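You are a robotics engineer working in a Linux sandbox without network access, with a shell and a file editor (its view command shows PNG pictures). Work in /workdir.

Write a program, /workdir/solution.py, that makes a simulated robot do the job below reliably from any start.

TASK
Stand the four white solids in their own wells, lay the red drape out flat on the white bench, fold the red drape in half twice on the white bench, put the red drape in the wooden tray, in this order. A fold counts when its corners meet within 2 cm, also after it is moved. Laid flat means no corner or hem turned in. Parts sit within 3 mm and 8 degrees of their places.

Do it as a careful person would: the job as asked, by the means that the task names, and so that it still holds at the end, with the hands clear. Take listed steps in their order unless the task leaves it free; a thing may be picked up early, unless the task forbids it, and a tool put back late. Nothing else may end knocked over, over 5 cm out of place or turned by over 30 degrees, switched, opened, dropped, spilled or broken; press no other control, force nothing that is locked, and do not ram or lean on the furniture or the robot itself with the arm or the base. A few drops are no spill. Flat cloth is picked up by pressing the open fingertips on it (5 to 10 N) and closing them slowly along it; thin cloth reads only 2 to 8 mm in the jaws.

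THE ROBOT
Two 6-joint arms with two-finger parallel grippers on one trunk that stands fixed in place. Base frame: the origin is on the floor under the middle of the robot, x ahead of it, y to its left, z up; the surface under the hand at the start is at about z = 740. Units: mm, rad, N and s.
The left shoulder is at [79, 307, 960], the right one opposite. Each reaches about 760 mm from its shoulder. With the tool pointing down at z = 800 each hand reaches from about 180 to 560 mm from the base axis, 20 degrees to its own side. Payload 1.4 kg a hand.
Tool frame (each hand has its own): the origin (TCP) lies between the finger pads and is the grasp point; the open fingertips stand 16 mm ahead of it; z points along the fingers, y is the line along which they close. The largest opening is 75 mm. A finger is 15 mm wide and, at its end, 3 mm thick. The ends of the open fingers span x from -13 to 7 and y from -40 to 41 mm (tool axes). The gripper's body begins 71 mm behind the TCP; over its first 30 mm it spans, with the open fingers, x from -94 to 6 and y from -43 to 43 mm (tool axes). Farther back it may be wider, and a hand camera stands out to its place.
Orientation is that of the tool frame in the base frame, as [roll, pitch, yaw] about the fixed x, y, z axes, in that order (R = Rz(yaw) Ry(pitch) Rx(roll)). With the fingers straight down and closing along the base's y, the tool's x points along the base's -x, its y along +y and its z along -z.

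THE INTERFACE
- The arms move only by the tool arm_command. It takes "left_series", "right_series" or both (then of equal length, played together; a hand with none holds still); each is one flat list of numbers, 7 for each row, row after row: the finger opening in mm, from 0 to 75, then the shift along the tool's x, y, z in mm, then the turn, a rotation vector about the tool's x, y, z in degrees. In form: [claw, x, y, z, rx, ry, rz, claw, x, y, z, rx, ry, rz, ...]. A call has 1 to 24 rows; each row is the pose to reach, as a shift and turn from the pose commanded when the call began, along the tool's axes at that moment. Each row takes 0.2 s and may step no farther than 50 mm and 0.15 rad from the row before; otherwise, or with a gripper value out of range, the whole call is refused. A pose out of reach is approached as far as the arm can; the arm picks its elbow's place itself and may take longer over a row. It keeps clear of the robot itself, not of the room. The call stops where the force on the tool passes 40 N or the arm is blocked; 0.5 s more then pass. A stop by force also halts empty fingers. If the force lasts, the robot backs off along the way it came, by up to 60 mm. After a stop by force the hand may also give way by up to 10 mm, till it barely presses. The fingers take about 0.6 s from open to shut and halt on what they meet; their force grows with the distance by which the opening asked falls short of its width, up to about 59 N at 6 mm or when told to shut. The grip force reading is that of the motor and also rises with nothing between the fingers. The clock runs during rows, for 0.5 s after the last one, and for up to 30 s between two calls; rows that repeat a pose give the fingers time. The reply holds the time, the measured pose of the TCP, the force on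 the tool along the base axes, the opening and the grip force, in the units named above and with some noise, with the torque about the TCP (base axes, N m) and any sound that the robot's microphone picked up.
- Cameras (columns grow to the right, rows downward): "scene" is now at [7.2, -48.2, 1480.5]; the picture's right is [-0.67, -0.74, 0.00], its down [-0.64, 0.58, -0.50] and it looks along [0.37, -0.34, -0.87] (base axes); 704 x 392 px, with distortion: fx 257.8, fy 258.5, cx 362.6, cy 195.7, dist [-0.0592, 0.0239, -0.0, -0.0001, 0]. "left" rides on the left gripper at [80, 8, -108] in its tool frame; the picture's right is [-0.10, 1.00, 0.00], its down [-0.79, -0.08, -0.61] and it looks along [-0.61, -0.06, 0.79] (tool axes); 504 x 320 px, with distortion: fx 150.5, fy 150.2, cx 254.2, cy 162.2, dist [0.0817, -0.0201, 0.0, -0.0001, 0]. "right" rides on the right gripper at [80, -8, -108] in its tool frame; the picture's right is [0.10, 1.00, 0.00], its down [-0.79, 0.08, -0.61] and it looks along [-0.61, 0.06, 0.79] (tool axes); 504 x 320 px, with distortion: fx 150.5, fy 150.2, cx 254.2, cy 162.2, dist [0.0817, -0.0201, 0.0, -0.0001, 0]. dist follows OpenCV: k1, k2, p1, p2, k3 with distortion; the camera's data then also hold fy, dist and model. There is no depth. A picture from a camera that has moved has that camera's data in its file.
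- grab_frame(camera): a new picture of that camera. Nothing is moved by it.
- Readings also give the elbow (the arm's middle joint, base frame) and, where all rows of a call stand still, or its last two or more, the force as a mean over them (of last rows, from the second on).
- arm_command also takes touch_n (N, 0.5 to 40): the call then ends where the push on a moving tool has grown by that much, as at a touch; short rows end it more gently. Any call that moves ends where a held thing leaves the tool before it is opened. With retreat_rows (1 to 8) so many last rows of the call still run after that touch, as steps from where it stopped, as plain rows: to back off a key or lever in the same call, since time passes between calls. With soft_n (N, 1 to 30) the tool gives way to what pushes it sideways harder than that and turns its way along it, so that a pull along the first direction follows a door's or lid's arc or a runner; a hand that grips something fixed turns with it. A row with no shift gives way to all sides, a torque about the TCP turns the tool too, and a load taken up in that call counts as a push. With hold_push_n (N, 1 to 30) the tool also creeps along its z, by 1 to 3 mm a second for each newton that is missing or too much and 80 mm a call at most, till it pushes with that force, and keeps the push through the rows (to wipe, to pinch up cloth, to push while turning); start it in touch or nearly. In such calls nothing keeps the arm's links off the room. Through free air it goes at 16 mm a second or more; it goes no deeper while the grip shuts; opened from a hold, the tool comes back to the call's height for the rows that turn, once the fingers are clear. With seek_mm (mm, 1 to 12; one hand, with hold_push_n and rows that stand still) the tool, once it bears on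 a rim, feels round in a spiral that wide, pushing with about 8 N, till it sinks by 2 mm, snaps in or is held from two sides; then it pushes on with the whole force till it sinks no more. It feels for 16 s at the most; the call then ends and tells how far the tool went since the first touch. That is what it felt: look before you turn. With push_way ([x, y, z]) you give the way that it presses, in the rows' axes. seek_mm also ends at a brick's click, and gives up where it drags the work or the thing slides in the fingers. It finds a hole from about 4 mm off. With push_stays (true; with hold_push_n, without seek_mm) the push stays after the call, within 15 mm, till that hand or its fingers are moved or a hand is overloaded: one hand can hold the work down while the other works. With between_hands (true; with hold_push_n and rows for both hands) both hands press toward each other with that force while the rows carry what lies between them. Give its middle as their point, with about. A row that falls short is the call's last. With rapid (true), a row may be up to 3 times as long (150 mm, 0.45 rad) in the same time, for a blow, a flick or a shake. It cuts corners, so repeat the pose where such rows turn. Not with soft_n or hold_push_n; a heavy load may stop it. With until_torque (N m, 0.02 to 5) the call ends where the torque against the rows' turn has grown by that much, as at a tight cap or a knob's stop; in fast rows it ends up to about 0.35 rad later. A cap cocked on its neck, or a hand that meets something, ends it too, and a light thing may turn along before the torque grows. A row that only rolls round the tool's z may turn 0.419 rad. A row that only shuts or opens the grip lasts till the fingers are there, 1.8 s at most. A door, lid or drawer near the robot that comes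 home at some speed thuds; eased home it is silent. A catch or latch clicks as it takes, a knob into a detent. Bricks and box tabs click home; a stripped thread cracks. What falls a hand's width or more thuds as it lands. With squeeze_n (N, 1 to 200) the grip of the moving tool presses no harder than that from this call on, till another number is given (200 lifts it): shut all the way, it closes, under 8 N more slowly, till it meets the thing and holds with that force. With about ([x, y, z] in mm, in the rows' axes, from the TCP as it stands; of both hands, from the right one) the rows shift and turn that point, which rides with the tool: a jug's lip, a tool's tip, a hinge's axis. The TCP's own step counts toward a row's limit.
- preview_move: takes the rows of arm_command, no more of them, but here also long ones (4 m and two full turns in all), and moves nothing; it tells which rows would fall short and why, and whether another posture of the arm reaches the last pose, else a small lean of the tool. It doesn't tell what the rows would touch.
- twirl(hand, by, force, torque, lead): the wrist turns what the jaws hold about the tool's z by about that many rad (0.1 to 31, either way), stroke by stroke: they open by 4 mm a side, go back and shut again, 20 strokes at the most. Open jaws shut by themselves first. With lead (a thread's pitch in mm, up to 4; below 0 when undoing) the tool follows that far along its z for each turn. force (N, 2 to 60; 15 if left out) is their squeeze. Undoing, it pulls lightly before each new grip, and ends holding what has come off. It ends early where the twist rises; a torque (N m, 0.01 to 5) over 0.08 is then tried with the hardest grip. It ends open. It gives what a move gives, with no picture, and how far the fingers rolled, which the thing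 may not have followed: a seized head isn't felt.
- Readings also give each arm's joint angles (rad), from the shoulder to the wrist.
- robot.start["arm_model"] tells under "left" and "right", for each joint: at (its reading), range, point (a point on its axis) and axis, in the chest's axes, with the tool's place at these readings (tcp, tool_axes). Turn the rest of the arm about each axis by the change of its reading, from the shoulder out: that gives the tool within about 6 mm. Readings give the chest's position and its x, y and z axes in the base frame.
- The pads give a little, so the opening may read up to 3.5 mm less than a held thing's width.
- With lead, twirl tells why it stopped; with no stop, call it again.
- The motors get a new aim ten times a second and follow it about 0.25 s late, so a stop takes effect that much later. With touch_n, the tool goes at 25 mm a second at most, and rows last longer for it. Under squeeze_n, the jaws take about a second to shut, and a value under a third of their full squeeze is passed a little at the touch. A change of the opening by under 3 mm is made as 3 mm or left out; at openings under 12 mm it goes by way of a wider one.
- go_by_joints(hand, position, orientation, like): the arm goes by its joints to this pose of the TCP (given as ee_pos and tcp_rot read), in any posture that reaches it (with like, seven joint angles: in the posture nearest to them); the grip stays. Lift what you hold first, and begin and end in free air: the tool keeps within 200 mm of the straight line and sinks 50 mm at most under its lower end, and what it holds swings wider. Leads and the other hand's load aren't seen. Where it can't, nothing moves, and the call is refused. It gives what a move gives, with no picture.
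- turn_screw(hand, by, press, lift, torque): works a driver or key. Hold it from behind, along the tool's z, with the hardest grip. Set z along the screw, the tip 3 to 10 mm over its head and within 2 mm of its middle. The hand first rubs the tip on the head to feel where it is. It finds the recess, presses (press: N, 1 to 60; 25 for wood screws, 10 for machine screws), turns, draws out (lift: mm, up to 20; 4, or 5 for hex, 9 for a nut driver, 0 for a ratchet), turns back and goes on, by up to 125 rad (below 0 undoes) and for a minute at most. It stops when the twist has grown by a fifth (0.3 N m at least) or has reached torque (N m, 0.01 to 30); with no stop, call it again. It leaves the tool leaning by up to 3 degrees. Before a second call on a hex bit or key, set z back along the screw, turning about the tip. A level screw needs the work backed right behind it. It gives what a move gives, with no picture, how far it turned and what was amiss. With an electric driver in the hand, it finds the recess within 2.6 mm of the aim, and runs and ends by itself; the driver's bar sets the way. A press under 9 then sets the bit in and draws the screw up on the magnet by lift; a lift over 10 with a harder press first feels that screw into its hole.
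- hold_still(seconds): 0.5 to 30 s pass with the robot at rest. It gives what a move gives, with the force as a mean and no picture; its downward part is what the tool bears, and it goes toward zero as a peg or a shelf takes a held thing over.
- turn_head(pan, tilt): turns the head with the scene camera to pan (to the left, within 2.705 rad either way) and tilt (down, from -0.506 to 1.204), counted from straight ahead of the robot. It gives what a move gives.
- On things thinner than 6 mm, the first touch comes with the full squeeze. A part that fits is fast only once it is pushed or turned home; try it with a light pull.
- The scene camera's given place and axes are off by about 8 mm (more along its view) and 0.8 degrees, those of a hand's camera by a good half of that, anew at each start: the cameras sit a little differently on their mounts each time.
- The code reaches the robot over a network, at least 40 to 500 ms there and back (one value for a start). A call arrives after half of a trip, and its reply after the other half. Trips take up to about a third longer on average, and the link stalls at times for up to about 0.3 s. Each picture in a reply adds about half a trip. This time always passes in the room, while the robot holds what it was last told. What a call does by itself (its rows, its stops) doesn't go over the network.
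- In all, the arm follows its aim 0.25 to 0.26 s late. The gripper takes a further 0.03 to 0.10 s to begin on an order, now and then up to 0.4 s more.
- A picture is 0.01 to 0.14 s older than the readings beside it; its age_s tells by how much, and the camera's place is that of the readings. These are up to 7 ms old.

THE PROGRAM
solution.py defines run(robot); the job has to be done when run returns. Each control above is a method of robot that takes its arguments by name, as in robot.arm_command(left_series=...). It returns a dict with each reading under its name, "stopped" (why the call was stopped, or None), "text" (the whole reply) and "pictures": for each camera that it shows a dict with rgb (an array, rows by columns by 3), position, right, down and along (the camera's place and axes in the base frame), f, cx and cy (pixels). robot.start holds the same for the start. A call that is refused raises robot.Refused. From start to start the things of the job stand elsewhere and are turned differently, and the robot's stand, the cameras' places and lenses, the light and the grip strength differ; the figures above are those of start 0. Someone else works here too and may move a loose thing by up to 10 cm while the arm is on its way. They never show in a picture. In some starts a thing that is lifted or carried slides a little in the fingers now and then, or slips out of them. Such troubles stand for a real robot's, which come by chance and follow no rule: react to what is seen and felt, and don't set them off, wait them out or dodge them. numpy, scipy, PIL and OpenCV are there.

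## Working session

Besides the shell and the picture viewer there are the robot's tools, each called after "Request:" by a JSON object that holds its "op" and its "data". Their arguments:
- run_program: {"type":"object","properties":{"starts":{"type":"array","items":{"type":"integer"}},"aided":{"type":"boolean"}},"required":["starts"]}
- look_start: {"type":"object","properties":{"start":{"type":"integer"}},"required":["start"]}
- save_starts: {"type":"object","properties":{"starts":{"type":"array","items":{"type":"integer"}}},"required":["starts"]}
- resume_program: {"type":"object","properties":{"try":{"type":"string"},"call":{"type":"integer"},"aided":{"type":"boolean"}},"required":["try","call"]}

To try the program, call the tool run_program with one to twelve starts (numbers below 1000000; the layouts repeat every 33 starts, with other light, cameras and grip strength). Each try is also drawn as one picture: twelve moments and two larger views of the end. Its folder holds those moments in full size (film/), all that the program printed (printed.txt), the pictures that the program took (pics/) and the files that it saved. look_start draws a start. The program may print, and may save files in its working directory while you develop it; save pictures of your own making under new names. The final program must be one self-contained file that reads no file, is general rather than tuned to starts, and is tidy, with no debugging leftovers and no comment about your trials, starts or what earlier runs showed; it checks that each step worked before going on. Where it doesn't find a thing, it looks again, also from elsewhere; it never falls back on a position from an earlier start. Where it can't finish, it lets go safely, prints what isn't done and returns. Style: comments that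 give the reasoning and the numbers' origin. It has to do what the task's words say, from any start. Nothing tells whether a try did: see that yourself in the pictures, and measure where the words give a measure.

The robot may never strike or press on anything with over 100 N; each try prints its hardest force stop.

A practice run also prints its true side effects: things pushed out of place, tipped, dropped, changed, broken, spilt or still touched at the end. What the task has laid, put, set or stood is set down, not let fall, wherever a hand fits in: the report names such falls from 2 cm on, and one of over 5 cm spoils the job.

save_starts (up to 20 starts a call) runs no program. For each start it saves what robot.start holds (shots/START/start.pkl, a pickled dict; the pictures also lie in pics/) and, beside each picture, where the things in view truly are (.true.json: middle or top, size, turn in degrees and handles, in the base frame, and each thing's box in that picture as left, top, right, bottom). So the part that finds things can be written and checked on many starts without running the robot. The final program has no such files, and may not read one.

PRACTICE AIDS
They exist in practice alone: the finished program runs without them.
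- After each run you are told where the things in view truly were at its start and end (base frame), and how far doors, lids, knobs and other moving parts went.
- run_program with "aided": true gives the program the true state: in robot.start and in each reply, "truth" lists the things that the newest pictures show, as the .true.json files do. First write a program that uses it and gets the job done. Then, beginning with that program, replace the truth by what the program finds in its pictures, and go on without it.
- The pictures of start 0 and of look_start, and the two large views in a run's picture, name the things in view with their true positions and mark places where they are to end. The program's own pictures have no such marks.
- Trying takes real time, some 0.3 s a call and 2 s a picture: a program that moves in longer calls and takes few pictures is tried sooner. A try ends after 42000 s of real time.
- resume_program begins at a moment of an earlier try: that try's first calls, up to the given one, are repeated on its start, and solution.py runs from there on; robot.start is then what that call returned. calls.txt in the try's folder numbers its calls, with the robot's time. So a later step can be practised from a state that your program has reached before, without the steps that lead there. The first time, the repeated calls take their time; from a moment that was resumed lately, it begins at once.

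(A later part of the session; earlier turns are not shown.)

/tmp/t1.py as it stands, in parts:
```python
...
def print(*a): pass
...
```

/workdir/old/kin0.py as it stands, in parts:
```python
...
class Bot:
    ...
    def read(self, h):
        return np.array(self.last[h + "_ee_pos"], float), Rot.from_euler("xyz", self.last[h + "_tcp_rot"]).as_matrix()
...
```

```bash
cd /workdir && cat src/80_spread.py
```

```text
# ------------------------------------------------------- spreading the drape

LAYS = 40     # in all; most heaps lie flat after two to five, a folded drape after some more
BLUNT = 11.0  # blur alone rounds a corner off by up to so much
CORNER = 0.3  # from this cornerness on, a tip is taken for one of the drape's own corners
HANG = DRAPE - 28          # how much of the drape hangs from a pinched edge
PLEATED_HANG = DRAPE - 48  # and from a pleated hem
DEEP = 120.0  # so much cloth beyond a grip weighs enough to open its crease in the next lay
DRAWN_BY = 25.0  # how far inside its hems the drape is pressed when it is slid


def near_hem(sheet):
    """The left and the right end of the side of a prism that faces the robot."""
    return sheet.place(sheet.corners[1:3])


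def is_spread(quad):
    """Whether all four hems lie out, whatever the corners look like."""
    return quad.outline.area > 0.82 * DRAPE ** 2 and abs(quad.lengths - DRAPE).max() < 50 and quad.waves.max() < 35


def is_unrolled(quad):
    """Whether no hem is turned in; that would take two or three of the cloth's 17 mm kinks off a side."""
    return is_spread(quad) and (DRAPE - quad.lengths).max() < 24 and quad.waves.max() < 20


def flaw(quad):
    """How far the drape is from flat; above 1, a ridge or a corner would spoil the folds.

    Slack along the sides hides where their middle is. The other two hems can be pulled taut.
    """
    slack, diagonals = DRAPE - quad.lengths, norm(quad.corners[:2] - quad.corners[2:])
    return max(*slack / [16, 30, 16, 30], np.ptp(diagonals) / 30, quad.blunt.max() / BLUNT, quad.waves.max() / 12)


class Edge:
    """A stretch of the outline, anticlockwise from one tip to another."""

    def __init__(self, outline, a, b):
        self.tips, self.span, way = (a, b), norm(b.p - a.p), unit(b.p - a.p)
        self.across = np.cross(UP, way)
        points = outline.run(a.index, (b.index - a.index) % len(outline.points) * OUTLINE_STEP)
        self.share = len(points) / len(outline.points)
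        self.bulge, self.hollow = ((a.p - points) @ self.across).max(), ((points - a.p) @ self.across).max()

    @property
    def likeness(self):
        """How much it looks like a whole hem, from 0 to about 1."""
        straight = 1 / (1 + (self.bulge / 20) ** 2 + (self.hollow / 40) ** 2)
        return np.prod([tip.cornerness + 0.2 for tip in self.tips]) * straight * (1 - abs(1 - self.span / DRAPE)) ** 2

    @property
    def is_hem(self):
        """A hem that is rolled in is shorter than this, and a fold between two corners bulges."""
        return (-45 < self.span - DRAPE < 13 and self.bulge < 22 and self.hollow < 15
                and max(tip.cornerness for tip in self.tips) > CORNER)


class Spreading:
    """The second step: from a heap to a flat square.

    Two tips of the outline are lifted, pulled apart and drawn over the bench, till a whole
    hem trails out. Then the drape is lifted by that hem and laid again.
    """

    def __init__(self, hands):
        self.cell, self.hands, self.site = hands.cell, hands, None
        self.lays = 0        # how many have been begun
        self.by_hem = 0      # how often on end it has been laid by a hem
        self.last_held = []  # where the hands let go
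        self.missed = []     # where they have got no hold since then
        self.folded = False  # whether folds that went wrong are to be undone

    def look(self):
        view, site = self.cell.glance(), self.site
        self.site = clear_site(self.cell, site)
        quad = Quad(Outline(view if self.site is site else self.cell.glance()), self.site.yaw)
        drape("spread"); keep(self.cell, site=(self.site.p, self.site.R), by_hem=self.by_hem); show(quad.outline.view, [], "spread", [quad.outline.points])  # dev
        if is_spread(quad): print("   flaw %.2f" % flaw(quad), norm(quad.corners[:2] - quad.corners[2:])); sides("spread")  # dev
        return quad

    def run(self):
        tolerance, mishaps = 1.0, 0
        while self.lays < LAYS and mishaps < 6:
            self.lays += 1
            try:
                quad = self.look()
                if is_unrolled(quad):
                    for side, ends in [(3, [0, 3]), (1, [1, 2])] * (not mishaps):
                        self.hands.smooth(*quad.corners[ends], -quad.out[side])
                    quad = self.look()
                    if is_spread(quad) and flaw(quad) < tolerance and quad.blunt.max() < BLUNT + 2:
                        return
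                    # The head's camera may see it a little small, however well it lies.
                    tolerance = min(1.4, tolerance + 0.1)
                self.folded &= quad.outline.area < 0.54 * DRAPE ** 2 and np.median(quad.waves) < 12
                self.lay_anew(quad)
                mishaps = 0
            except Failed as trouble:
                print(f"Taking the drape anew: {trouble}.")
                self.hands.give_up(self.site)
                mishaps += 1
        raise Failed("the drape would not lie flat")

    def lay_anew(self, quad):
        grips, turn, by_hem = self.choose(quad)
        self.missed += [grip.pinch.inner for grip in grips]
        if type(grips[0].pinch) is Dab:
            self.hands.draw(quad.outline, np.array([grip.pinch.p for grip in grips]),
                            self.landing().mean(0) + DRAWN_BY * self.site.R[:, 0], turn)
            return
        self.hands.approach(grips, quad.outline)
        # Where a flap may lie, only the top layer is taken: a fold that is gripped stays folded.
        self.take(grips, FIRM if by_hem or is_spread(quad) or type(grips[-1].pinch) is Pinch else LIGHT)
        self.by_hem = by_hem * (self.by_hem + 1)
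        if by_hem:
            self.lay_by_hem()
        elif len(grips) == 2:
            self.lay(turn)
        else:
            self.trail(*grips)
        self.missed = []
        self.last_held = [at_height(fingertips(grip.arm.goal), BENCH_Z) for grip in grips] * (len(grips) == 2)

    def landing(self):
        """Where the ends of a hem are set down: on the site's near side, or as little beyond as both hands need."""
        places = (near_hem(self.site) + shift * self.site.R[:, 0] for shift in range(0, 61, 10))
        return next((ends for ends in places if self.hands.pair(*self.hands.toes(ends))), near_hem(self.site))

    def promise(self, tip):
        """A factor that makes a tip the less worth trying, the more often it has been tried in vain."""
        return 0.3 ** sum(norm(tip.p - p) < 60 for p in self.missed)

    def edges(self, outline):
        """Edges with their merits, the one that is likeliest to be a hem first."""
        edges = []
        for a, b in itertools.permutations(outline.tips(), 2):
            edge = Edge(outline, a, b)
            merit = edge.likeness * self.promise(a) * self.promise(b) * self.cell.chance.uniform(0.7, 1)
            # The same grips would only give the same shape again.
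            if self.last_held and cdist([a.p, b.p], self.last_held).min(1).max() < 70:
                merit *= 0.1 + 0.5 * a.cornerness * b.cornerness
            edges += [(merit, edge)] * bool(edge.span > 170 and edge.share < 0.55)
        return sorted(edges, key=first, reverse=True)

    def turn(self, left, right):
        """The turn that lines two places up with the site."""
        return wrap(self.site.yaw + np.pi / 2 - heading(left - right))

    def tip_pleats(self, outline, tip, across):
        """Pleats on a tip, if possible so deep that the flap beyond them opens again."""
        pleats = [pleat for deeper in (25.0, 0.0) for pleat in corner_pleats(tip, across, deeper)
                  if outline.lack(pleat.inner) < -11 and outline.lack(pleat.outer) < -6]
        for pleat in pleats:
            pleat.merit += norm(pleat.outer - tip.p) / 150
        return pleats or corner_pleats(tip, across, 0.0)

    def heap_grips(self, outline):
        """Grips on a heap's front; a gathered square keeps its hems round the outside, so that is about one hem."""
        back, leftward = self.cell.bench.R.T[:2]
        left = outline.end(leftward - back)
        for forward in 0.35, 0.8, 1.6:
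            right = outline.end(-leftward - forward * back)
            pinches = [pinch for pinch in tip_pinches(right.p, (back, leftward), 2 * back) if outline.lack(pinch.inner) < -10]
            if pinches:
                yield self.hands.pair(corner_pleats(left, back, 12.0), pinches), self.turn(left.p, right.p), False

    def deep_grips(self, quad):
        """Grips on both sides, to turn the drape over: that brings the far hem near and brushes it on its other face."""
        away = unit(quad.middles[3] - quad.middles[1])
        beyond = min(DRAPE - DEEP, norm(quad.middles[3] - quad.middles[1]) - 70)
        ends = quad.outline.chord(quad.middles[3] - beyond * away, np.cross(away, UP))
        return self.hands.pair(*zip(middle_pleats(*ends))), self.turn(*ends), False

    def sliding_grips(self, tips, ways):
        """Grips by which an edge that faces the robot is slid nearer, unless it lies there already."""
        turn, far = abs(self.turn(*tips)), norm(np.mean(tips, 0) - self.landing().mean(0))
        return turn < 0.8 and (turn > 0.2 or far > 30) and self.hands.pair(*(
            dabs(tip + DRAWN_BY * sum(hems), hems[0]) for tip, hems in zip(tips, ways)))

    def choose(self, quad):
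        """The grips for the next lay, the turn that lines them up with the site, and whether they hold a hem."""
        for grips, turn, by_hem in self.choices(quad):
            if grips and abs(turn) < 1.9:
                return grips, turn, by_hem
        raise Failed("no part of the drape is within reach")

    def hem_choices(self, ends, tips):
        """Grips on a hem, or if that lies too far off, those by which it is first slid nearer."""
        ways, turn = hem_ways(*ends), self.turn(*ends)
        yield self.hands.hem_pair([diagonal_pleat(*end) for end in zip(tips, ways)], self.landing()), turn, True
        yield self.sliding_grips(tips, ways), turn, False

    def edge_choice(self, outline, edges):
        """The best grips on the two tips of an edge."""
        best = 0.0, None, 0.0
        for merit, edge in edges:
            for tips in itertools.permutations(edge.tips):
                turn = self.turn(tips[0].p, tips[1].p)
                if merit > best[0] and abs(turn) < 1.9:
                    grips = self.hands.pair(*(self.tip_pleats(outline, tip, edge.across) for tip in tips))
                    # Fingers that close along the lifted edge curl the hems beside it.
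                    share = np.prod([0.3 + 0.7 * (grip.pinch.way @ edge.across) ** 4 for grip in grips or ()])
                    if share < 0.5 or not grips:
                        slide = tips == edge.tips and self.sliding_grips(*zip(*((tip.p, tip.hems) for tip in tips)))
                        grips, share = (slide, 0.5) if slide else (grips, share * bool(grips))
                    if grips: print("  pair %.3f %.2f" % (merit, share), [(t.p[:2].round().tolist(), round(float(t.cornerness), 2), is_corner(t.p)) for t in tips])  # dev
                    best = max(best, (merit * share * (1 - 0.15 * turn ** 2), grips, turn), key=first)
        return *best[1:], False

    def choices(self, quad):
        outline, edges = quad.outline, self.edges(quad.outline)[:12]
        if outline.area < 0.38 * DRAPE ** 2 and len(self.missed) < 4 and not self.last_held:
            yield from self.heap_grips(outline)
        if is_spread(quad) and len(self.missed) < 8:
            near = quad.corners[1:3]
            # A lay by the hem takes out slack and brushes out the far hem, but leaves the held one rolled in.
            if self.by_hem < 1 + is_unrolled(quad) and quad.blunt[slice(4) if self.by_hem else slice(1, 3)].max() < BLUNT:
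                yield from self.hem_choices(near, near + np.maximum(quad.blunt[1:3, None], 0) * unit(quad.p - near))
            yield self.deep_grips(quad)
        if not self.by_hem and not self.folded:
            for tips in (edge.tips for _, edge in edges if edge.is_hem and self.promise(edge.tips[0]) > 0.05):
                yield from self.hem_choices(*[np.array([tip.p for tip in tips])] * 2)
        if outline.area > 0.7 * DRAPE ** 2 and self.by_hem and len(self.missed) < 4:
            yield self.deep_grips(quad)
        yield self.edge_choice(outline, edges)
        for tip in sorted(outline.tips(), reverse=True,
                          key=lambda tip: self.promise(tip) * (tip.cornerness + self.cell.chance.uniform(0, 0.5))):
            yield self.hands.grips(self.cell.nearest_arm(tip.p), self.tip_pleats(outline, tip, tip.hems[0]))[:1], 0.0, False

    def take(self, grips, force):
        """Pinch; a hand that gets nothing tries again, harder and farther in, as a raised tip looks farther out than it is."""
        self.hands.pinch(grips, force)
        for grip in grips:
            for more in 1.5, 5.0:
                if grip.arm.width < EMPTY:
                    deeper = type(grip.pinch)(grip.pinch.inner + (6 + 3 * more) * grip.pinch.way, grip.pinch.way)
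                    self.hands.pinch([Grip(grip.arm, deeper, grip.yaw, grip.lean)], force + more)
            if grip.arm.width < EMPTY:
                raise Moved("the fingers got no cloth")

    def hang(self):
        """How far the drape hangs down from the fingers, as the head sees it."""
        view, drops = self.cell.look(), np.arange(0, HANG + 10, 8)
        left, right = (fingertips(arm.pose) for arm in self.cell.arms)
        spots = left + np.outer(np.linspace(-0.2, 1.2, 21), right - left) - drops[:, None, None] * UP
        show(view, [], "hang", [spots.reshape(-1, 3)[::3]], 1)  # dev
        return drops[sample(np.uint8(view.red), view.project(spots)).any(1)].max(initial=210)

    def lay(self, turn):
        """Lift the drape clear, pull it taut and draw it away over the bench, so that its free corners come to lie near."""
        hands, site = self.hands, self.site
        hands.raise_both(120, rest=0)
        hands.carry(hands.abreast(site, hands.span, (-40, HANG + 45)), rz(turn), step=35)
        span = hands.stretch(560)
        # The head misjudges the hang by up to 45 mm, and a hem that touches the bench on the way in is tucked under on the way out.
        top = min(self.hang() + 45, HANG + 10)
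        hands.carry(hands.abreast(site, span, (-170, top + 25), (-190, top)), rest=4)
        print("   hangs", top); trace(self.cell, "hangs", site, False)  # dev
        # The way begins shallow and is longer than the drape, so that the bench brushes the hem out.
        span = min(span, DRAPE)
        end = self.farthest(span, 40, np.arange(min(top - 90, 250), 120, -20))
        hands.carry(hands.abreast(site, span, (-30, top - 85), (end - 15, 45), (end, 25)), step=28)
        hands.release(site.R[:, 0])

    def lay_by_hem(self):
        """The same toward the robot, so that it lands with the same face up and the pleats can be opened again."""
        hands, site = self.hands, self.site
        grips = hands.landing(self.landing())
        # The cloth hangs flat from fingers that close square to it and point along its diagonals.
        hanging = {grip.arm: tilted(side * site.R[:, 1], 45) @ rz(side * np.pi / 4) @ grip.R
                   for grip, side in zip(grips, (1, -1))}
        hands.raise_both(120, rest=0)
        hands.carry(hands.abreast(site, hands.span, (40, PLEATED_HANG + 45)), hands.turns_to(hanging), step=35)
        span = hands.stretch(520)
        # The longer the way back, the tauter the drape lands.
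        x = self.farthest(span, PLEATED_HANG + 22, np.arange(310, 200, -20))
        hands.carry(hands.abreast(site, span, (x, PLEATED_HANG + 22), (x, PLEATED_HANG)), rest=4)
        trace(self.cell, "hang", site, False)  # dev
        hands.set_down(grips, span)

    def farthest(self, span, height, stations):
        """The first of some stations on the site's axis over which the drape can be held, else the last."""
        cell, site = self.cell, self.site
        for x in stations[:-1]:
            sheet = site.at(site.place((x - HALF) * level(0)))
            corners = sheet.place(sheet.corners)
            # A hem hangs some 15 mm narrower on either side than it lies.
            room = min(cell.edge_gap(corners).min() + 25, cell.wall_gap(corners, 0) + 5, room_round(sheet, [cell.holder]) + 5)
            if (x < HALF or room > 0) and self.hands.can_hold(self.hands.abreast(site, span, (x, height))):
                print("   farthest", x, "of", stations[0])  # dev
                return x
        print("   farthest", stations[-1], "of", stations[0])  # dev
        return stations[-1]

    def trail(self, grip):
        """With one hand, string the drape out across the site, where both hands get at it."""
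        side = -SIDE[grip.arm.hand]
        way = self.site.place(np.array([[0, -60 * side, HANG], [0, 170 * side, 20]]))
        self.hands.carry({grip.arm: [fingertips(grip.arm.goal) + 200 * UP, *way]}, step=20)
        self.hands.release(side * self.site.R[:, 1])
```

```bash
cd /workdir && cat > tools/tab.py <<'EOF'
import re,sys,glob
for n in sys.argv[1:]:
  for d in sorted(glob.glob('/workdir/runs/%s_*'%n)):
    L=open(d+'/log.txt').read().split('\n'); row=None; lays=0
    for l in L:
        if l.startswith('DRAPE spread'): lays+=1
        if l.startswith('RESULT flat'):
            if row: print(row)
            row='%-13s looks %2d '%(d.split('/')[-1],lays)+re.sub(r'\.','',re.sub(r' top.*','',l[12:])).replace('  ',' '); lays=0; f2=0
        elif row and l.startswith('RESULT fold1'): row+=' | f1 '+re.sub(r' z.*','',l[13:]).replace('.','')
        elif row and l.startswith('T LAID') and not f2: f2=1; row+=' | laid '+(l.split('WORST')[1] if 'WORST' in l else '>100')
        elif row and l.startswith('RESULT fold2') and n!='166': row+=' | f2 '+l.split()[2]
        elif row and l.startswith('RESULT end') and n!='166': row+=' END'
    if row: print(row)
EOF
python3 tools/tab.py 163 165 166
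```

```text
163_start0    looks  5 [389 385 394 390 546 556] z [1 1 2 1] | f1 [5 9] | f2 17
163_start12   looks  4 [389 395 391 389 553 554] z [4 4 3 1] | f1 [4 5] | f2 12 | f2 17 END
163_start17   looks  6 [390 393 389 397 558 552] z [1 1 1 5] | f1 [1 4] | f2 12 | f2 40
163_start21   looks  5 [394 390 387 394 556 551] z [9 2 7 1] | f1 [ 4 13] | f2 17 | f2 16 END
163_start22   looks  5 [391 392 388 392 555 550] z [3 1 1 1] | f1 [6 7] | f2 12 | f2 17 END
163_start25   looks  5 [382 391 395 392 548 556] z [1 1 1 1] | f1 [1 7] | f2 14 | f2 7 END
163_start26   looks  4 [381 392 394 392 550 552] z [1 1 1 3] | f1 [2 5] | f2 17 | f2 8 END
163_start29   looks  5 [393 392 391 388 558 548] z [ 1 1 3 12] | f1 [4 5] | f2 12 | f2 14 END
163_start4    looks  6 [391 392 392 392 557 552] z [4 1 1 1] | f1 [4 6] | f2 17
163_start8    looks  4 [384 389 389 390 545 553] z [1 1 1 1] | f1 [ 4 15] | f2 36
165_start72   looks  8 [388 392 379 385 554 537] z [ 1 1 1 12] | f1 [ 8 20] | f2 33 | f2 8 END
165_start73   looks  7 [389 388 394 393 553 553] z [ 1 13 3 1] | f1 [ 2 15] | f2 30
165_start73   looks 12 [392 393 392 391 560 549] z [2 3 5 3] | f1 [8 8] | f2 12 | f2 5 END
165_start74   looks  5 [391 389 388 393 551 552] z [2 1 9 1] | f1 [3 4] | f2 36 | f2 7 END
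165_start77   looks 21 [391 388 392 393 554 553] z [1 1 1 1] | f1 [3 5] | f2 36
165_start77   looks 18 [391 386 378 376 555 528] z [ 5 1 1 10] | f1 [ 6 23] | f2 26
165_start80   looks  4 [390 393 394 390 555 554] z [1 1 1 1] | f1 [4 5] | f2 17 | f2 28 END
165_start82   looks  5 [393 389 391 390 552 554] z [1 1 1 1] | f1 [3 4] | f2 160
165_start82   looks 13 [390 390 382 391 546 552] z [3 7 1 1] | f1 [1 6] | f2 12 | f2 20 END
165_start84   looks 10 [387 376 389 395 552 541] z [ 3 12 1 2] | f1 [ 5 12] | f2 18 | f2 20 END
165_start90   looks  8 [391 393 386 394 548 558] z [3 1 1 1] | f1 [1 5] | f2 13 | f2 15 END
165_start93   looks  5 [389 391 391 389 554 549] z [ 4 14 4 1] | f1 [6 6] | f2 57 | f2 21
165_start93   looks  9 [387 390 390 387 554 545] z [1 1 4 1] | f1 [14 19]
165_start96   looks 20 [380 392 391 389 551 547] z [1 1 6 9] | f1 [8 8] | f2 19 | f2 33 END
165_start97   looks  6 [392 390 386 391 550 552] z [2 1 1 5] | f1 [3 6] | f2 17 | f2 10 END
166_start0    looks  9 [390 394 372 375 548 534] z [ 3 1 1 15] | f1 [ 4 23] | laid  82
166_start12   looks  5 [383 395 389 387 548 550] z [1 3 1 1] | f1 [5 9] | laid  16
166_start21   looks  5 [392 389 395 394 557 554] z [2 2 1 1] | f1 [3 7] | laid >100
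166_start22   looks  5 [393 390 387 395 558 549] z [1 1 1 1] | f1 [4 9] | laid  16
166_start25   looks 13 [387 389 388 387 555 541] z [1 2 1 1] | f1 [4 8] | laid  11
166_start26   looks  4 [390 386 393 391 550 553] z [1 1 1 4] | f1 [4 7] | laid  42
166_start29   looks 14 [373 382 394 390 556 532] z [1 9 1 9] | f1 [ 2 19] | laid  27
166_start74   looks  5 [392 391 382 386 555 542] z [ 1 4 1 17] | f1 [ 5 19] | laid  19
166_start80   looks 10 [383 383 372 375 552 517] z [ 1 20 1 1] | f1 [22 22] | laid  31
166_start82   looks  9 [390 391 372 379 545 538] z [11 4 2 13]
166_start82   looks  2 [389 392 379 375 545 541] z [11 4 1 13] | f1 [14 15] | laid  38
166_start93   looks  5 [395 392 394 392 558 555] z [2 3 1 1] | f1 [3 6] | laid  13
```

```bash
cd /workdir && cat src/75_hands.py
```

```text
# -------------------------------------------------------- handling the drape

FINGERTIP = np.array([0.0, 0.0, TIP])
TIP_HALF = 7.0  # half the length of a fingertip's end
PRESS = 7.0  # N
FIRM = 10.0  # N; with less, the wrist's friction can keep one of two open fingers off the cloth
LIGHT = 4.0  # N; this gathers only the top layer
EMPTY = 0.6  # shut fingers read 0 mm, with one layer between them 1.4 mm or more


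class Pinch:
    """Where the two fingertips come down: the inner one on the cloth, where it stays, and the
    outer one on the bench beside it, from where it shoves the edge against the other."""

    span = 58.0
    tipped = 0.033  # rad; the outer finger stands 2 mm lower, so that no edge gets under it
    drift = 0.5     # the share of the span by which the hand moves as it shuts
    rise = 0.0      # the height of the point midway between the fingertips

    def __init__(self, inner, way, merit=0.0, span=None):
        self.inner, self.way, self.merit, self.span = at_height(inner, BENCH_Z), way, merit, span or self.span
        self.p, self.outer = self.inner - self.span / 2 * way, self.inner - self.span * way
        self.yaw = heading(way) + np.pi / 2


class Pleat(Pinch):
    """A pinch with both fingertips on the cloth.

    The cloth keeps the crease of a pinch, so that an edge stays turned in after it.
    A pleat, though, can be drawn flat again by the fingers that made it.
    """

    span, tipped = 56.0, 0.0
    drift = 0.35   # a hand that is ahead of its fingers rocks onto the inner one
    margin = 16.0  # from the hems to the outer fingertip, which may land 8 mm off
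    depth = span + margin


class CornerPleat(Pleat):
    """A short pleat, for a corner that juts out of a heap by little."""

    span, margin = 48.0, 10.0


class DiagonalPleat(Pleat):
    """A pleat across a corner; two of them are opened by pulling the corners apart."""

    span, margin = 58.0, 28.0


class Toe(DiagonalPleat):
    """The fingers of such a pleat when it is open again; only the outer one bears on the cloth."""

    tipped, drift = 0.12, 0.0
    rise = DiagonalPleat.span / 2 * np.sin(tipped)


class MiddlePleat(Pleat):
    """A pleat that both fingers gather alike, so that its ridge forms midway."""

    span, drift = 50.0, 0.0


class Scoop(Pinch):
    """Slanted fingers, of which the outer one slides under an edge that stands up, 2 mm over the bench."""

    span, tipped = 40.0, 0.55
    rise = 2 + span / 2 * np.sin(tipped)


class Dab(Pinch):
    """Shut fingertips that only press on the cloth."""

    span, tipped = 0.0, 0.0


class Spread(Dab):
    """Open fingertips that only press on the cloth."""

    span = 74.0


def dabs(place, way):
    """Ways to press shut fingertips on a place."""
    return [Dab(place, rz(turn) @ way) for turn in np.arange(4) * np.pi / 4]


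def diagonal_pleat(corner, hems, kind=DiagonalPleat):
    """A pleat whose crest cuts a corner off, given the ways of the two hems from there."""
    way = unit(hems[0] + hems[1])
    return kind(corner + (kind.margin + kind.span) * way, way)


def hem_ways(left, right):
    """The ways of the two hems from either end of a third, as seen from outside the cloth."""
    along = unit(right - left)
    return [(way, np.cross(UP, along)) for way in (along, -along)]


def middle_pleats(left, right, margins=(Pleat.margin, Pleat.margin), kind=MiddlePleat):
    """Pleats at both ends of a line along which the drape is to be lifted."""
    along = unit(right - left)
    away = np.cross(UP, along)
    return [kind(end + margin * way + kind.span / 2 * away, away)
            for end, way, margin in zip((left, right), (along, -along), margins)]


def tip_pinches(point, hems, across):
    """Ways to pinch a tip of the cloth; it hangs best from fingers that close across the lifted edge."""
    middle = unit(hems[0] + hems[1])
    # From here on the cloth is wide enough for a fingertip that is a few millimetres off.
    base = point + min(14 / norm(np.cross(middle, hems[0])), 30) * middle
    ways = [rz(np.radians(skew)) @ middle for skew in range(-45, 46, 15)]
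    return [Pinch(base + 30 * way, way, 0.2 * way @ across) for way in ways]


def corner_pleats(tip, across, deeper):
    """Ways to pleat a tip, so much deeper in than its width demands."""
    lifted, side = sorted(tip.hems, key=lambda hem: hem @ across)
    outer = tip.p + (Pleat.margin * lifted + CornerPleat.margin * side) / max(np.sin(tip.angle), 0.45)
    ways = (unit(side + share * lifted) for share in (0.0, 0.25, 0.55, 1.0))
    return [CornerPleat(outer + (deeper + CornerPleat.span) * way, way, way @ side - 0.6) for way in ways]


class Grip:
    """A way for an arm to stand on a pinch."""

    def __init__(self, arm, pinch, yaw, lean):
        self.arm, self.pinch, self.yaw, self.lean = arm, pinch, yaw, lean
        self.R = turn_matrix(pinch.tipped * np.cross(pinch.way, UP)) @ tool_turn(yaw, lean)
        self.facing = np.sign(self.R[:, 1] @ pinch.way)  # which of the fingers is the inner one
        self.merit = pinch.merit - 0.3 * lean ** 2
        self.q = arm.joints(*self.pose())

    def turns_into(self, other):
        """Whether the hand gets from this grip to another with the same finger inside, by the short way round."""
        return (self.arm, self.facing) == (other.arm, other.facing) and abs(self.yaw - other.yaw) < 2.2

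    def pose(self, height=0.0, shut=False):
        """The tool's pose with the lowest corners of its fingertips so high over the bench."""
        lowest = FINGERTIP - [TIP_HALF * np.clip(8 * self.R[2, 0], -1, 1), 0, 0]
        middle = self.pinch.p + shut * self.pinch.drift * self.pinch.span * self.pinch.way - self.R @ FINGERTIP
        return at_height(middle, BENCH_Z + self.pinch.rise + height - self.R[2] @ lowest), self.R


def resampled(points, count):
    """So many points at even steps along a broken line, its first point left out."""
    return spread_over(points, count, np.cumsum(np.append(0, norm(np.diff(points, axis=0)) + 1e-6)))


def give_way(wishes, tilts, obstacles=()):
    """Tilt hands about their fingertips ({arm: (place, turn)}) no more than reach, obstacles and each other demand.

    The search begins at tilts, a rotation vector for each hand. Gives the new
    tilts, the joint angles by hand, and by how much the worst margin falls short.
    """
    def poses(x):
        turns = [turn_matrix(tilt) @ R for tilt, (_, R) in zip(x.reshape(-1, 3), wishes.values())]
        return {arm: (tip - R @ FINGERTIP, R) for R, (arm, (tip, _)) in zip(turns, wishes.items())}

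    def joints(x):
        return {arm.hand: arm.joints(*pose) for arm, pose in poses(x).items()}

    def lacks(x):
        margins = [arm.leeways(*pose) - 0.1 for arm, pose in poses(x).items()]
        for p, R in poses(x).values():
            balls = OPEN_HAND[BEHIND_FINGERS]
            margins += [[(thing.gap(p + balls[:, :3] @ R.T) - balls[:, 3] - 12).min() / 100] for thing in obstacles]
        if len(wishes) == 2:
            margins.append([(arms_gap(**joints(x)) - ARMS_APART) / 150])
        return np.maximum(-np.concatenate(margins), 0)

    def residuals(x):
        # A twist about the vertical wrinkles the cloth more than a tilt does.
        return np.concatenate([x * np.tile([1, 1, 1.5], len(wishes)), 0.7 * (x - tilts), 15 * lacks(x)])

    if tilts.any() or lacks(tilts).any():
        tilts = least_squares(lambda x: residuals(x - 1), tilts + 1, diff_step=2e-3, ftol=1e-2, xtol=1e-3,
                              x_scale=0.1, max_nfev=25).x.round(3) - 1
    return tilts, joints(tilts), lacks(tilts).max()


def tilted(toward, degrees):
    """The turn that takes the top of an upright hand that way."""
    return turn_matrix(np.radians(degrees) * np.cross(UP, toward))


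def openings(grips):
    return {grip.arm: grip.pinch.span for grip in grips}


def fingertips(pose):
    return pose[0] + pose[1] @ FINGERTIP


class Hands:
    """Pinching, carrying and releasing cloth."""

    def __init__(self, cell):
        self.cell = cell
        self.held = {}     # the grip of each arm that holds cloth
        self.bearing = {}  # the turn that is wished for its hand
        self.tilt = {}     # and how that has given way

    def obstacles(self, tray):
        """What the hands must keep clear of; of the tray, only its walls."""
        walls = [TRAY_WALL.at(tray.place(136 * level(side)), tray.R @ rz(side)) for side in np.arange(4) * np.pi / 2]
        return walls + [thing for thing in self.cell.obstacles(but=SHEET) if thing is not self.cell.tray]

    def grips(self, arm, pinches, tray=None):
        """The grips of an arm on any of the pinches that are within its reach, the best first."""
        grips, obstacles, balls = [], self.obstacles(tray or self.cell.tray), hand_balls(pinches[0].span)
        balls = balls[balls[:, 2] < 0]  # the fingertips are meant to touch the bench
        pinches = [pinch for pinch in pinches if min(
            thing.gap(np.linspace(pinch.outer, pinch.inner, 4) + 6 * UP).min() for thing in obstacles) > 15]
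        for pinch, flip in itertools.product(pinches, (0, np.pi)):
            azimuth = heading(pinch.p - arm.shoulder)
            for lean in LEANS:
                grip = Grip(arm, pinch, azimuth + wrap(pinch.yaw + flip - azimuth), lean)
                ease = self.cell.ease(arm, *grip.pose(), balls, obstacles)
                grip.merit += min(ease, 0.45) - 0.03 * abs(grip.yaw - azimuth)
                grips += [grip] * bool(ease > 0.05)
        return sorted(grips, key=lambda grip: -grip.merit)

    def pair(self, for_left, for_right, suits=bool, tray=None, apart=ARMS_APART):
        """The best grips of both hands, on their choices of pinches, that keep the arms apart, or None."""
        lefts = list(filter(suits, self.grips(self.cell.left, for_left, tray)))
        pairs = itertools.product(lefts, lefts and filter(suits, self.grips(self.cell.right, for_right, tray)))
        for pair in sorted(pairs, key=lambda pair: -pair[0].merit - pair[1].merit)[:8000]:
            if (arms_gap(pair[0].q, pair[1].q) > apart
                    and arms_gap(*(grip.arm.joints(*grip.pose(LIFT)) for grip in pair)) > apart):
                return pair
        return None

    def toes(self, ends):
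        """The fingers on the ends of a hem that has been set down."""
        return [[diagonal_pleat(end, hems, Toe)] for end, hems in zip(ends, hem_ways(*ends))]

    def hem_pair(self, pleats, goals):
        """Grips on the ends of a hem with which it can be set down again at goals, or None."""
        landings = [grip for arm, toes in zip(self.cell.arms, self.toes(goals)) for grip in self.grips(arm, toes)]
        return self.pair(*zip(pleats), lambda grip: any(grip.turns_into(landing) for landing in landings))

    def hover(self, grips):
        self.cell.travel_all({grip.arm: grip.pose(LIFT) for grip in grips}, claw=openings(grips), rest=0)
        self.cell.play({grip.arm: grip.arm.line(*grip.pose(40), 20) for grip in grips})

    def approach(self, grips, outline):
        """Bring the hands over their pinches, and see that the drape still lies as in outline."""
        cell = self.cell
        self.hover(grips)
        views = [cell.look(grip.arm) for grip in grips]
        shares = [outline.agreement(view, grip.pinch.p) for grip, view in zip(grips, views)]
        for grip, view in zip(grips, views): show(view, [], "over" + grip.arm.hand[0], [outline.points[::3], [grip.pinch.inner, grip.pinch.outer]], 1)  # dev
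        for grip, share in zip(grips, shares): print("   agreement %.2f" % share, grip.arm.hand, grip.pinch.inner[:2], np.degrees([grip.yaw, grip.lean]).round(), "%.2f" % grip.merit, type(grip.pinch).__name__)  # dev
        if min(shares) < 0.75:
            # Glare can hide the cloth's colour from a hand's camera, so the head has the last word.
            view = cell.glance()
            if min(outline.agreement(view, grip.pinch.p) for grip in grips) < 0.88:
                raise Moved("the drape no longer lies where it was seen")
            self.hover(grips)

    def press(self, grips, force, within=np.inf):
        """Set the fingertips down, within so many mm along the line on which they close, and press them on.

        Under the push the cloth goes along with them, so it is the first touch that counts.
        """
        cell, arms = self.cell, [grip.arm for grip in grips]
        cell.play({grip.arm: grip.arm.line(*grip.pose(30), 20, rows=3) for grip in grips}, claw=openings(grips))
        cell.settle(arms, tries=2)
        # A push that begins in the air would swing the soft hand aside.
        cell.play({grip.arm: grip.arm.line(*grip.pose(-1), 5) for grip in grips}, rest=1)
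        if any(arm.pose[0][2] > arm.goal[0][2] + 18 for arm in arms):
            raise Moved("a finger has landed on something")
        print("   touch", *[arm.pose[0] - arm.goal[0] for arm in arms])  # dev
        for _ in range(4):
            misses = {grip: (grip.pinch.p - fingertips(grip.arm.pose)) @ grip.pinch.way for grip in grips}
            if within < 99: print("   misses", np.array(list(misses.values())))  # dev
            aims = {grip.arm: grip.arm.goal[0] + 0.7 * miss * grip.pinch.way
                    for grip, miss in misses.items() if abs(miss) > within}
            if not aims:
                break
            cell.play({arm: arm.line(arm.goal[0] + 8 * UP, rows=2) + [arm.joints(aim + 20 * UP, arm.goal[1])] * 2
                       for arm, aim in aims.items()}, rest=0)
            cell.play({arm: arm.line(aim, step=5) for arm, aim in aims.items()}, rest=1)
        cell.play({arm: arm.line(arm.goal[0] + UP, rows=3) for arm in arms}, push=-force * UP)
        for grip in grips:
            self.bearing[grip.arm], self.tilt[grip.arm] = grip.R, np.zeros(3)

    def pinch(self, grips, force):
        """Press the open fingertips down, close them slowly and lift them a little.

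        It takes the force only to start the pleat; at the end it would draw in more cloth than was meant.
        """
        cell, arms = self.cell, [grip.arm for grip in grips]
        self.press(grips, force)
        for arm in arms: print("   pressed", arm.hand, arm.pose[0] - arm.goal[0], arm.force)  # dev
        self.held.update({grip.arm: grip for grip in grips})
        cell.play({grip.arm: grip.arm.line(*grip.pose(shut=True), rows=10) for grip in grips},
                  push=-0.65 * force * UP, claw=0.0)
        for arm in arms: print("   shut", arm.hand, arm.pose[0] - arm.goal[0], arm.force)  # dev
        cell.play({grip.arm: grip.arm.line(*grip.pose(15, shut=True), 7) for grip in grips})
        print("   widths", [arm.width for arm in arms], "call", SPY[0].calls)  # dev

    def scoop(self, grips, far):
        """Set the fingers down, advance them so far and shut them."""
        cell, arms = self.cell, [grip.arm for grip in grips]
        cell.play({grip.arm: grip.arm.line(*grip.pose(25), 20, rows=2) for grip in grips}, claw=openings(grips))
        cell.settle(arms, tries=2)
        cell.play({grip.arm: grip.arm.line(*grip.pose(), 6) for grip in grips}, rest=0)
        cell.play({grip.arm: grip.arm.line(grip.arm.goal[0] + far * grip.pinch.way, step=6) for grip in grips})
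        print("   scoop", *[g.arm.pose[0] - g.arm.goal[0] for g in grips]); trace(cell, "under", look=cell.right)  # dev
        cell.stay(arms, 6, claw=0.0)
        for grip in grips:
            self.held[grip.arm], self.bearing[grip.arm], self.tilt[grip.arm] = grip, grip.R, np.zeros(3)
        if any(arm.width < EMPTY for arm in arms):
            raise Moved("the fingers got no cloth")

    def course(self, ways, vectors, step):
        """Joint rows that take the fingertips along broken lines ({arm: points}) while the hands turn by rotation vectors.

        Cloth doesn't mind a twist, so the hands give way as far as the arms need it. Also gives
        how they have given way in the end, and by how much each row falls short of its margins.
        """
        lines = [[fingertips(arm.goal), *points] for arm, points in ways.items()]
        count = int(max(*150 * norm(list(vectors.values())),
                        *(norm(np.diff(line, axis=0)).sum() for line in lines)) / step) + 1
        tilts, rows, lacks = np.concatenate([self.tilt[arm] for arm in ways]), [], []
        for t, *places in zip(np.arange(1, count + 1) / count, *(resampled(line, count) for line in lines)):
            near = [thing for thing in self.cell.obstacles(but=SHEET) if thing.gap(np.array(places)).min() < 180]
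            tilts, joints, lack = give_way({arm: (p, turn_matrix(t * vectors[arm]) @ self.bearing[arm])
                                            for arm, p in zip(ways, places)}, tilts, near)
            rows.append(joints)
            lacks.append(lack)
        return rows, tilts.reshape(-1, 3), lacks

    def carry(self, ways, turn=np.eye(3), step=25.0, **options):
        """Take the fingertips along broken lines while the hands turn by a matrix, or by one each."""
        vectors = {arm: turn_vector(turn[arm] if isinstance(turn, dict) else turn) for arm in ways}
        rows, tilts, lacks = self.course(ways, vectors, step)
        if max(lacks) > 0.02 or abs(tilts).max() > 0.5: print("   lack %.2f" % max(lacks), np.degrees(tilts).round().ravel())  # dev
        if max(lacks) > 0.2:
            raise Failed("the hands cannot carry the drape that way")
        for arm, tilt in zip(ways, tilts):
            self.tilt[arm], self.bearing[arm] = tilt, turn_matrix(vectors[arm]) @ self.bearing[arm]
        self.cell.play({arm: [row[arm.hand] for row in rows] for arm in ways}, **options)
        if any(arm.claw == 0 and arm.width < EMPTY for arm in self.held):
            raise Failed("the drape has slipped from the fingers")

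    def can_hold(self, ways):
        """Whether the hands, borne as they are, get along these ways with ease."""
        _, tilts, lacks = self.course(ways, {arm: np.zeros(3) for arm in ways}, 25.0)
        return max(lacks) < 0.03 and norm(tilts).max() < 1.4

    def slide_plan(self, start, end, turn):
        """The best grips at both ends of a slide, during which the hand turns; None if there are none."""
        plans = []
        for arm, way in itertools.product(self.cell.arms, np.arange(12) * np.pi / 12):
            ends = [self.grips(arm, [Spread(p + Spread.span / 2 * level(yaw), level(yaw))])
                    for p, yaw in ((start, way), (end, way + turn))]
            plans += [(a.merit + b.merit, a, b) for a, b in itertools.product(*ends) if abs(b.yaw - a.yaw - turn) < 1]
        return max(plans, key=first)[1:] if plans else None

    def slide(self, outline, start, end, turn):
        """Press two spread fingertips on the folded drape and take it along the bench."""
        plan = self.slide_plan(start, end, turn)
        if not plan:
            raise Failed("no hand can slide the folded drape there")
        start, end = plan
        self.approach([start], outline)
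        self.press([start], 4)
        count = int(max(norm(end.pinch.p - start.pinch.p) / 12, abs(end.yaw - start.yaw) / 0.08)) + 2
        knots = spread_over([(grip.yaw, grip.lean, *grip.pinch.p) for grip in (start, end)], count)
        rows = [Grip(start.arm, Dab(p, level(yaw + np.pi / 2)), yaw, lean).q for yaw, lean, *p in knots]
        self.cell.play({start.arm: rows}, push=-3 * UP)
        print("   slid", start.arm.pose[0] - start.arm.goal[0], start.arm.force, np.degrees(turn_vector(start.arm.pose[1] @ start.arm.goal[1].T)))  # dev
        self.cell.move(start.arm, start.arm.goal[0] + LIFT * UP, step=12, rest=0)

    @property
    def span(self):
        """How far the fingertips of the two hands are apart."""
        return norm(fingertips(self.cell.left.pose) - fingertips(self.cell.right.pose))

    def raise_both(self, height, rest=2):
        self.carry({arm: [fingertips(arm.goal) + height * UP] for arm in self.cell.arms}, step=16, rest=rest)

    def draw(self, outline, spots, middle, turn):
        """Press on two spots of the drape and slide them along the bench, till their middle is elsewhere and they have turned."""
        start, arms = spots.mean(0), self.cell.arms
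        grips = self.pair(*(dabs(spot, unit(spot - start)) for spot in spots))
        if not grips:
            raise Failed("the hands cannot both reach the drape")
        self.approach(grips, outline)
        self.press(grips, 3)
        # The hands part a little, lest they push up a ridge.
        self.carry({arm: [at_height(start + t * (middle - start), BENCH_Z + 2) + rz(t * turn) @ (arm_of + 4 * t * unit(arm_of))
                          for t in np.linspace(0, 1, 9)[1:]] for arm, arm_of in zip(arms, spots - start)},
                   rz(turn), step=12, push=-2 * UP)
        self.raise_both(LIFT)

    def smooth(self, left, right, inward):
        """Stroke two corners outward, which topples one that stands up, press them flat and pull their hem taut.

        The pull goes along the threads; across them it would ruck the cloth up.
        """
        cell, along = self.cell, unit(left - right)
        outward = dict(zip(cell.arms, (along, -along)))
        ways = [unit(inward - way) for way in outward.values()]
        grips = self.pair(*(dabs(corner + 14 * way, along) for corner, way in zip((left, right), ways)),
                          apart=ARMS_APART + 70)  # the strokes begin so much closer together
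        if not grips:
            return
        self.hover(grips)
        cell.play({grip.arm: grip.arm.line(grip.pose(25)[0] + 50 * way, step=15) for grip, way in zip(grips, ways)}, rest=0)
        cell.play({grip.arm: grip.arm.line(grip.pose(8)[0] + 45 * way, step=6) for grip, way in zip(grips, ways)})
        cell.settle(cell.arms, tries=1)
        print("   skim", *[arm.pose[0] - arm.goal[0] for arm in cell.arms])  # dev
        cell.play({grip.arm: grip.arm.line(*grip.pose(7), 9) for grip in grips}, rest=1)
        cell.play({grip.arm: grip.arm.line(*grip.pose(), rows=3) for grip in grips}, push=-6 * UP)
        was = self.span  # dev
        cell.play({arm: arm.line(arm.goal[0] + 12 * way, rows=5) for arm, way in outward.items()},
                  push={arm: 6.0 * (0.5 * way - UP) for arm, way in outward.items()})
        print("   pulled %.0f" % (self.span - was), *[(arm.pose[0] - arm.goal[0]) for arm in cell.arms])  # dev
        self.ease_off(outward)

    def ease_off(self, outward):
        """End a pull ({arm: its way}) and rise; hands that rose while pulling would snatch the cloth along."""
        self.cell.play({arm: arm.line(arm.goal[0] - 4 * way, rows=2) for arm, way in outward.items()}, push=-3 * UP, rest=0)
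        self.cell.play({arm: arm.line(arm.goal[0] + LIFT * UP, step=15) for arm in outward}, rest=0)

    def abreast(self, frame, span, *stations):
        """Ways for both hands, span apart, through stations (x, z) of a frame."""
        return {arm: [frame.place(np.array([x, side * span / 2, z])) for x, z in stations]
                for arm, side in zip(self.cell.arms, (1, -1))}

    def landing(self, ends):
        """The grips in which the hands that hold a hem leave its ends at these places."""
        grips = self.pair(*self.toes(ends), lambda grip: self.held[grip.arm].turns_into(grip))
        if not grips:
            raise Failed("the hem cannot be set down there")
        return grips

    def turns_to(self, bearings):
        return {arm: R @ self.bearing[arm].T for arm, R in bearings.items()}

    def set_down(self, grips, span):
        """Bring the pleated corners down from the far side, press on their flaps and draw them apart.

        The fingers land pointing outward while they close in a little, which splays the flaps out.
        """
        cell, inner = self.cell, np.array([grip.pinch.inner for grip in grips])
        along = unit(inner[0] - inner[1])
        frame = SHEET.at(inner.mean(0), rz(heading(along) - np.pi / 2))
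        splayed = {grip.arm: tilted(grip.pinch.way, 35) @ grip.R for grip in grips}
        self.carry(self.abreast(frame, span, (62, 52)), self.turns_to(splayed), step=20, rest=0)
        self.carry(self.abreast(frame, span, (42, 34)), step=12, rest=0)
        self.carry(self.abreast(frame, span - 20, (40, 8)), step=8, rest=0)
        self.held, outward = {}, dict(zip(cell.arms, (along, -along)))
        pushes = {grip.arm: -PRESS * (UP + 0.4 * grip.pinch.way) for grip in grips}

        def slide(apart, station, **options):
            places = self.abreast(frame, apart, station)
            return {grip.arm: grip.arm.line(places[grip.arm][0] - grip.R @ FINGERTIP, grip.R, **options) for grip in grips}

        cell.play(slide(span - 20, (36, -1), step=25))
        cell.stay(cell.arms, 2, push=-PRESS * UP, rest=0)
        trace(cell, "set", frame, False)  # dev
        cell.play(slide(span, (0, -1), step=9), push=pushes, rest=0)
        cell.play(slide(span + 14, (-20, Toe.rise - 1), rows=9), Toe.span, pushes, rest=0)
        trace(cell, "opened", frame, False)  # dev
        was = norm(cell.left.pose[0] - cell.right.pose[0])  # dev
        cell.play({arm: arm.line(arm.goal[0] + 8 * way, rows=3) for arm, way in outward.items()},
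                  push={arm: PRESS * (0.5 * way - UP) for arm, way in outward.items()})
        print("   tauten %.0f" % (norm(cell.left.pose[0] - cell.right.pose[0]) - was), *[(arm.pose[0] - arm.goal[0], arm.force) for arm in cell.arms])  # dev
        self.ease_off(outward)

    def release(self, toward, opening=50.0, comb=()):
        """Open toward one side only, so that the finger that bears on the cloth doesn't drag it, and rise.

        The pinched hem stands up between the fingers and would topple back. To comb it flat,
        the fingertips first pass points that are given from where they are, with heights over the bench.
        """
        opened, ways, middle = {}, {}, np.mean([arm.goal[0] for arm in self.held], 0)
        for arm in self.held:
            p, R = arm.goal
            out = opening / 2 * R[:, 1] * np.sign(R[:, 1] @ (toward + 0.5 * unit(p - middle)))
            opened[arm] = [fingertips(arm.goal) + out + 2 * max(0.0, -out[2]) * UP]
            foot = at_height(opened[arm][0], BENCH_Z + abs(out[2]) + TIP_HALF * abs(R[2, 0]))
            ways[arm] = opened[arm] + [foot + point for point in comb]
        self.carry(opened, step=6, claw=opening)
        self.carry({arm: way + [way[-1] + LIFT * UP] for arm, way in ways.items()}, step=10 if len(comb) else 20)
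        self.held = {}

    def give_up(self, site):
        """After a mishap: lower what is still held onto the site, and get the hands clear."""
        cell = self.cell
        self.held = {arm: grip for arm, grip in self.held.items() if arm.claw == 0 and arm.width > EMPTY}
        idle = [arm for arm in cell.arms if arm not in self.held]
        try:
            if idle:
                cell.let_go(idle, Pinch.span)
                cell.park(idle)
            if self.held:
                tips = {arm: fingertips(arm.goal) for arm in self.held}
                middle = np.mean(list(tips.values()), 0)
                # Cloth that hangs is drawn out over the site; cloth that lies is left there.
                way = [at_height(middle, BENCH_Z + 20)]
                if middle[2] > CLEAR_Z:
                    way = site.place(np.array([[-60, 0, middle[2] - BENCH_Z], [130, 0, 20]]))
                self.carry({arm: tip - middle + np.array(way) for arm, tip in tips.items()}, step=20)
                self.release(site.R[:, 0])
        except Failed as trouble:
            print(f"Letting go where the hands are: {trouble}.")
            for arm in cell.arms:
                arm.claw = Pinch.span
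            cell.back_off(cell.arms)
            self.held = {}

    def stretch(self, most):
        """Draw the hands apart till the cloth between them is taut; gives their distance."""
        left, right = arms = self.cell.arms
        while True:
            ends = [fingertips(arm.goal) for arm in arms]
            asked, span = norm(ends[0] - ends[1]), self.span
            if asked - span > 18 or asked > most:
                print("   stretch %.0f %.0f" % (asked, span))  # dev
                return span
            out = 10 * unit(ends[0] - ends[1])
            self.carry({left: [ends[0] + out], right: [ends[1] - out]})
```

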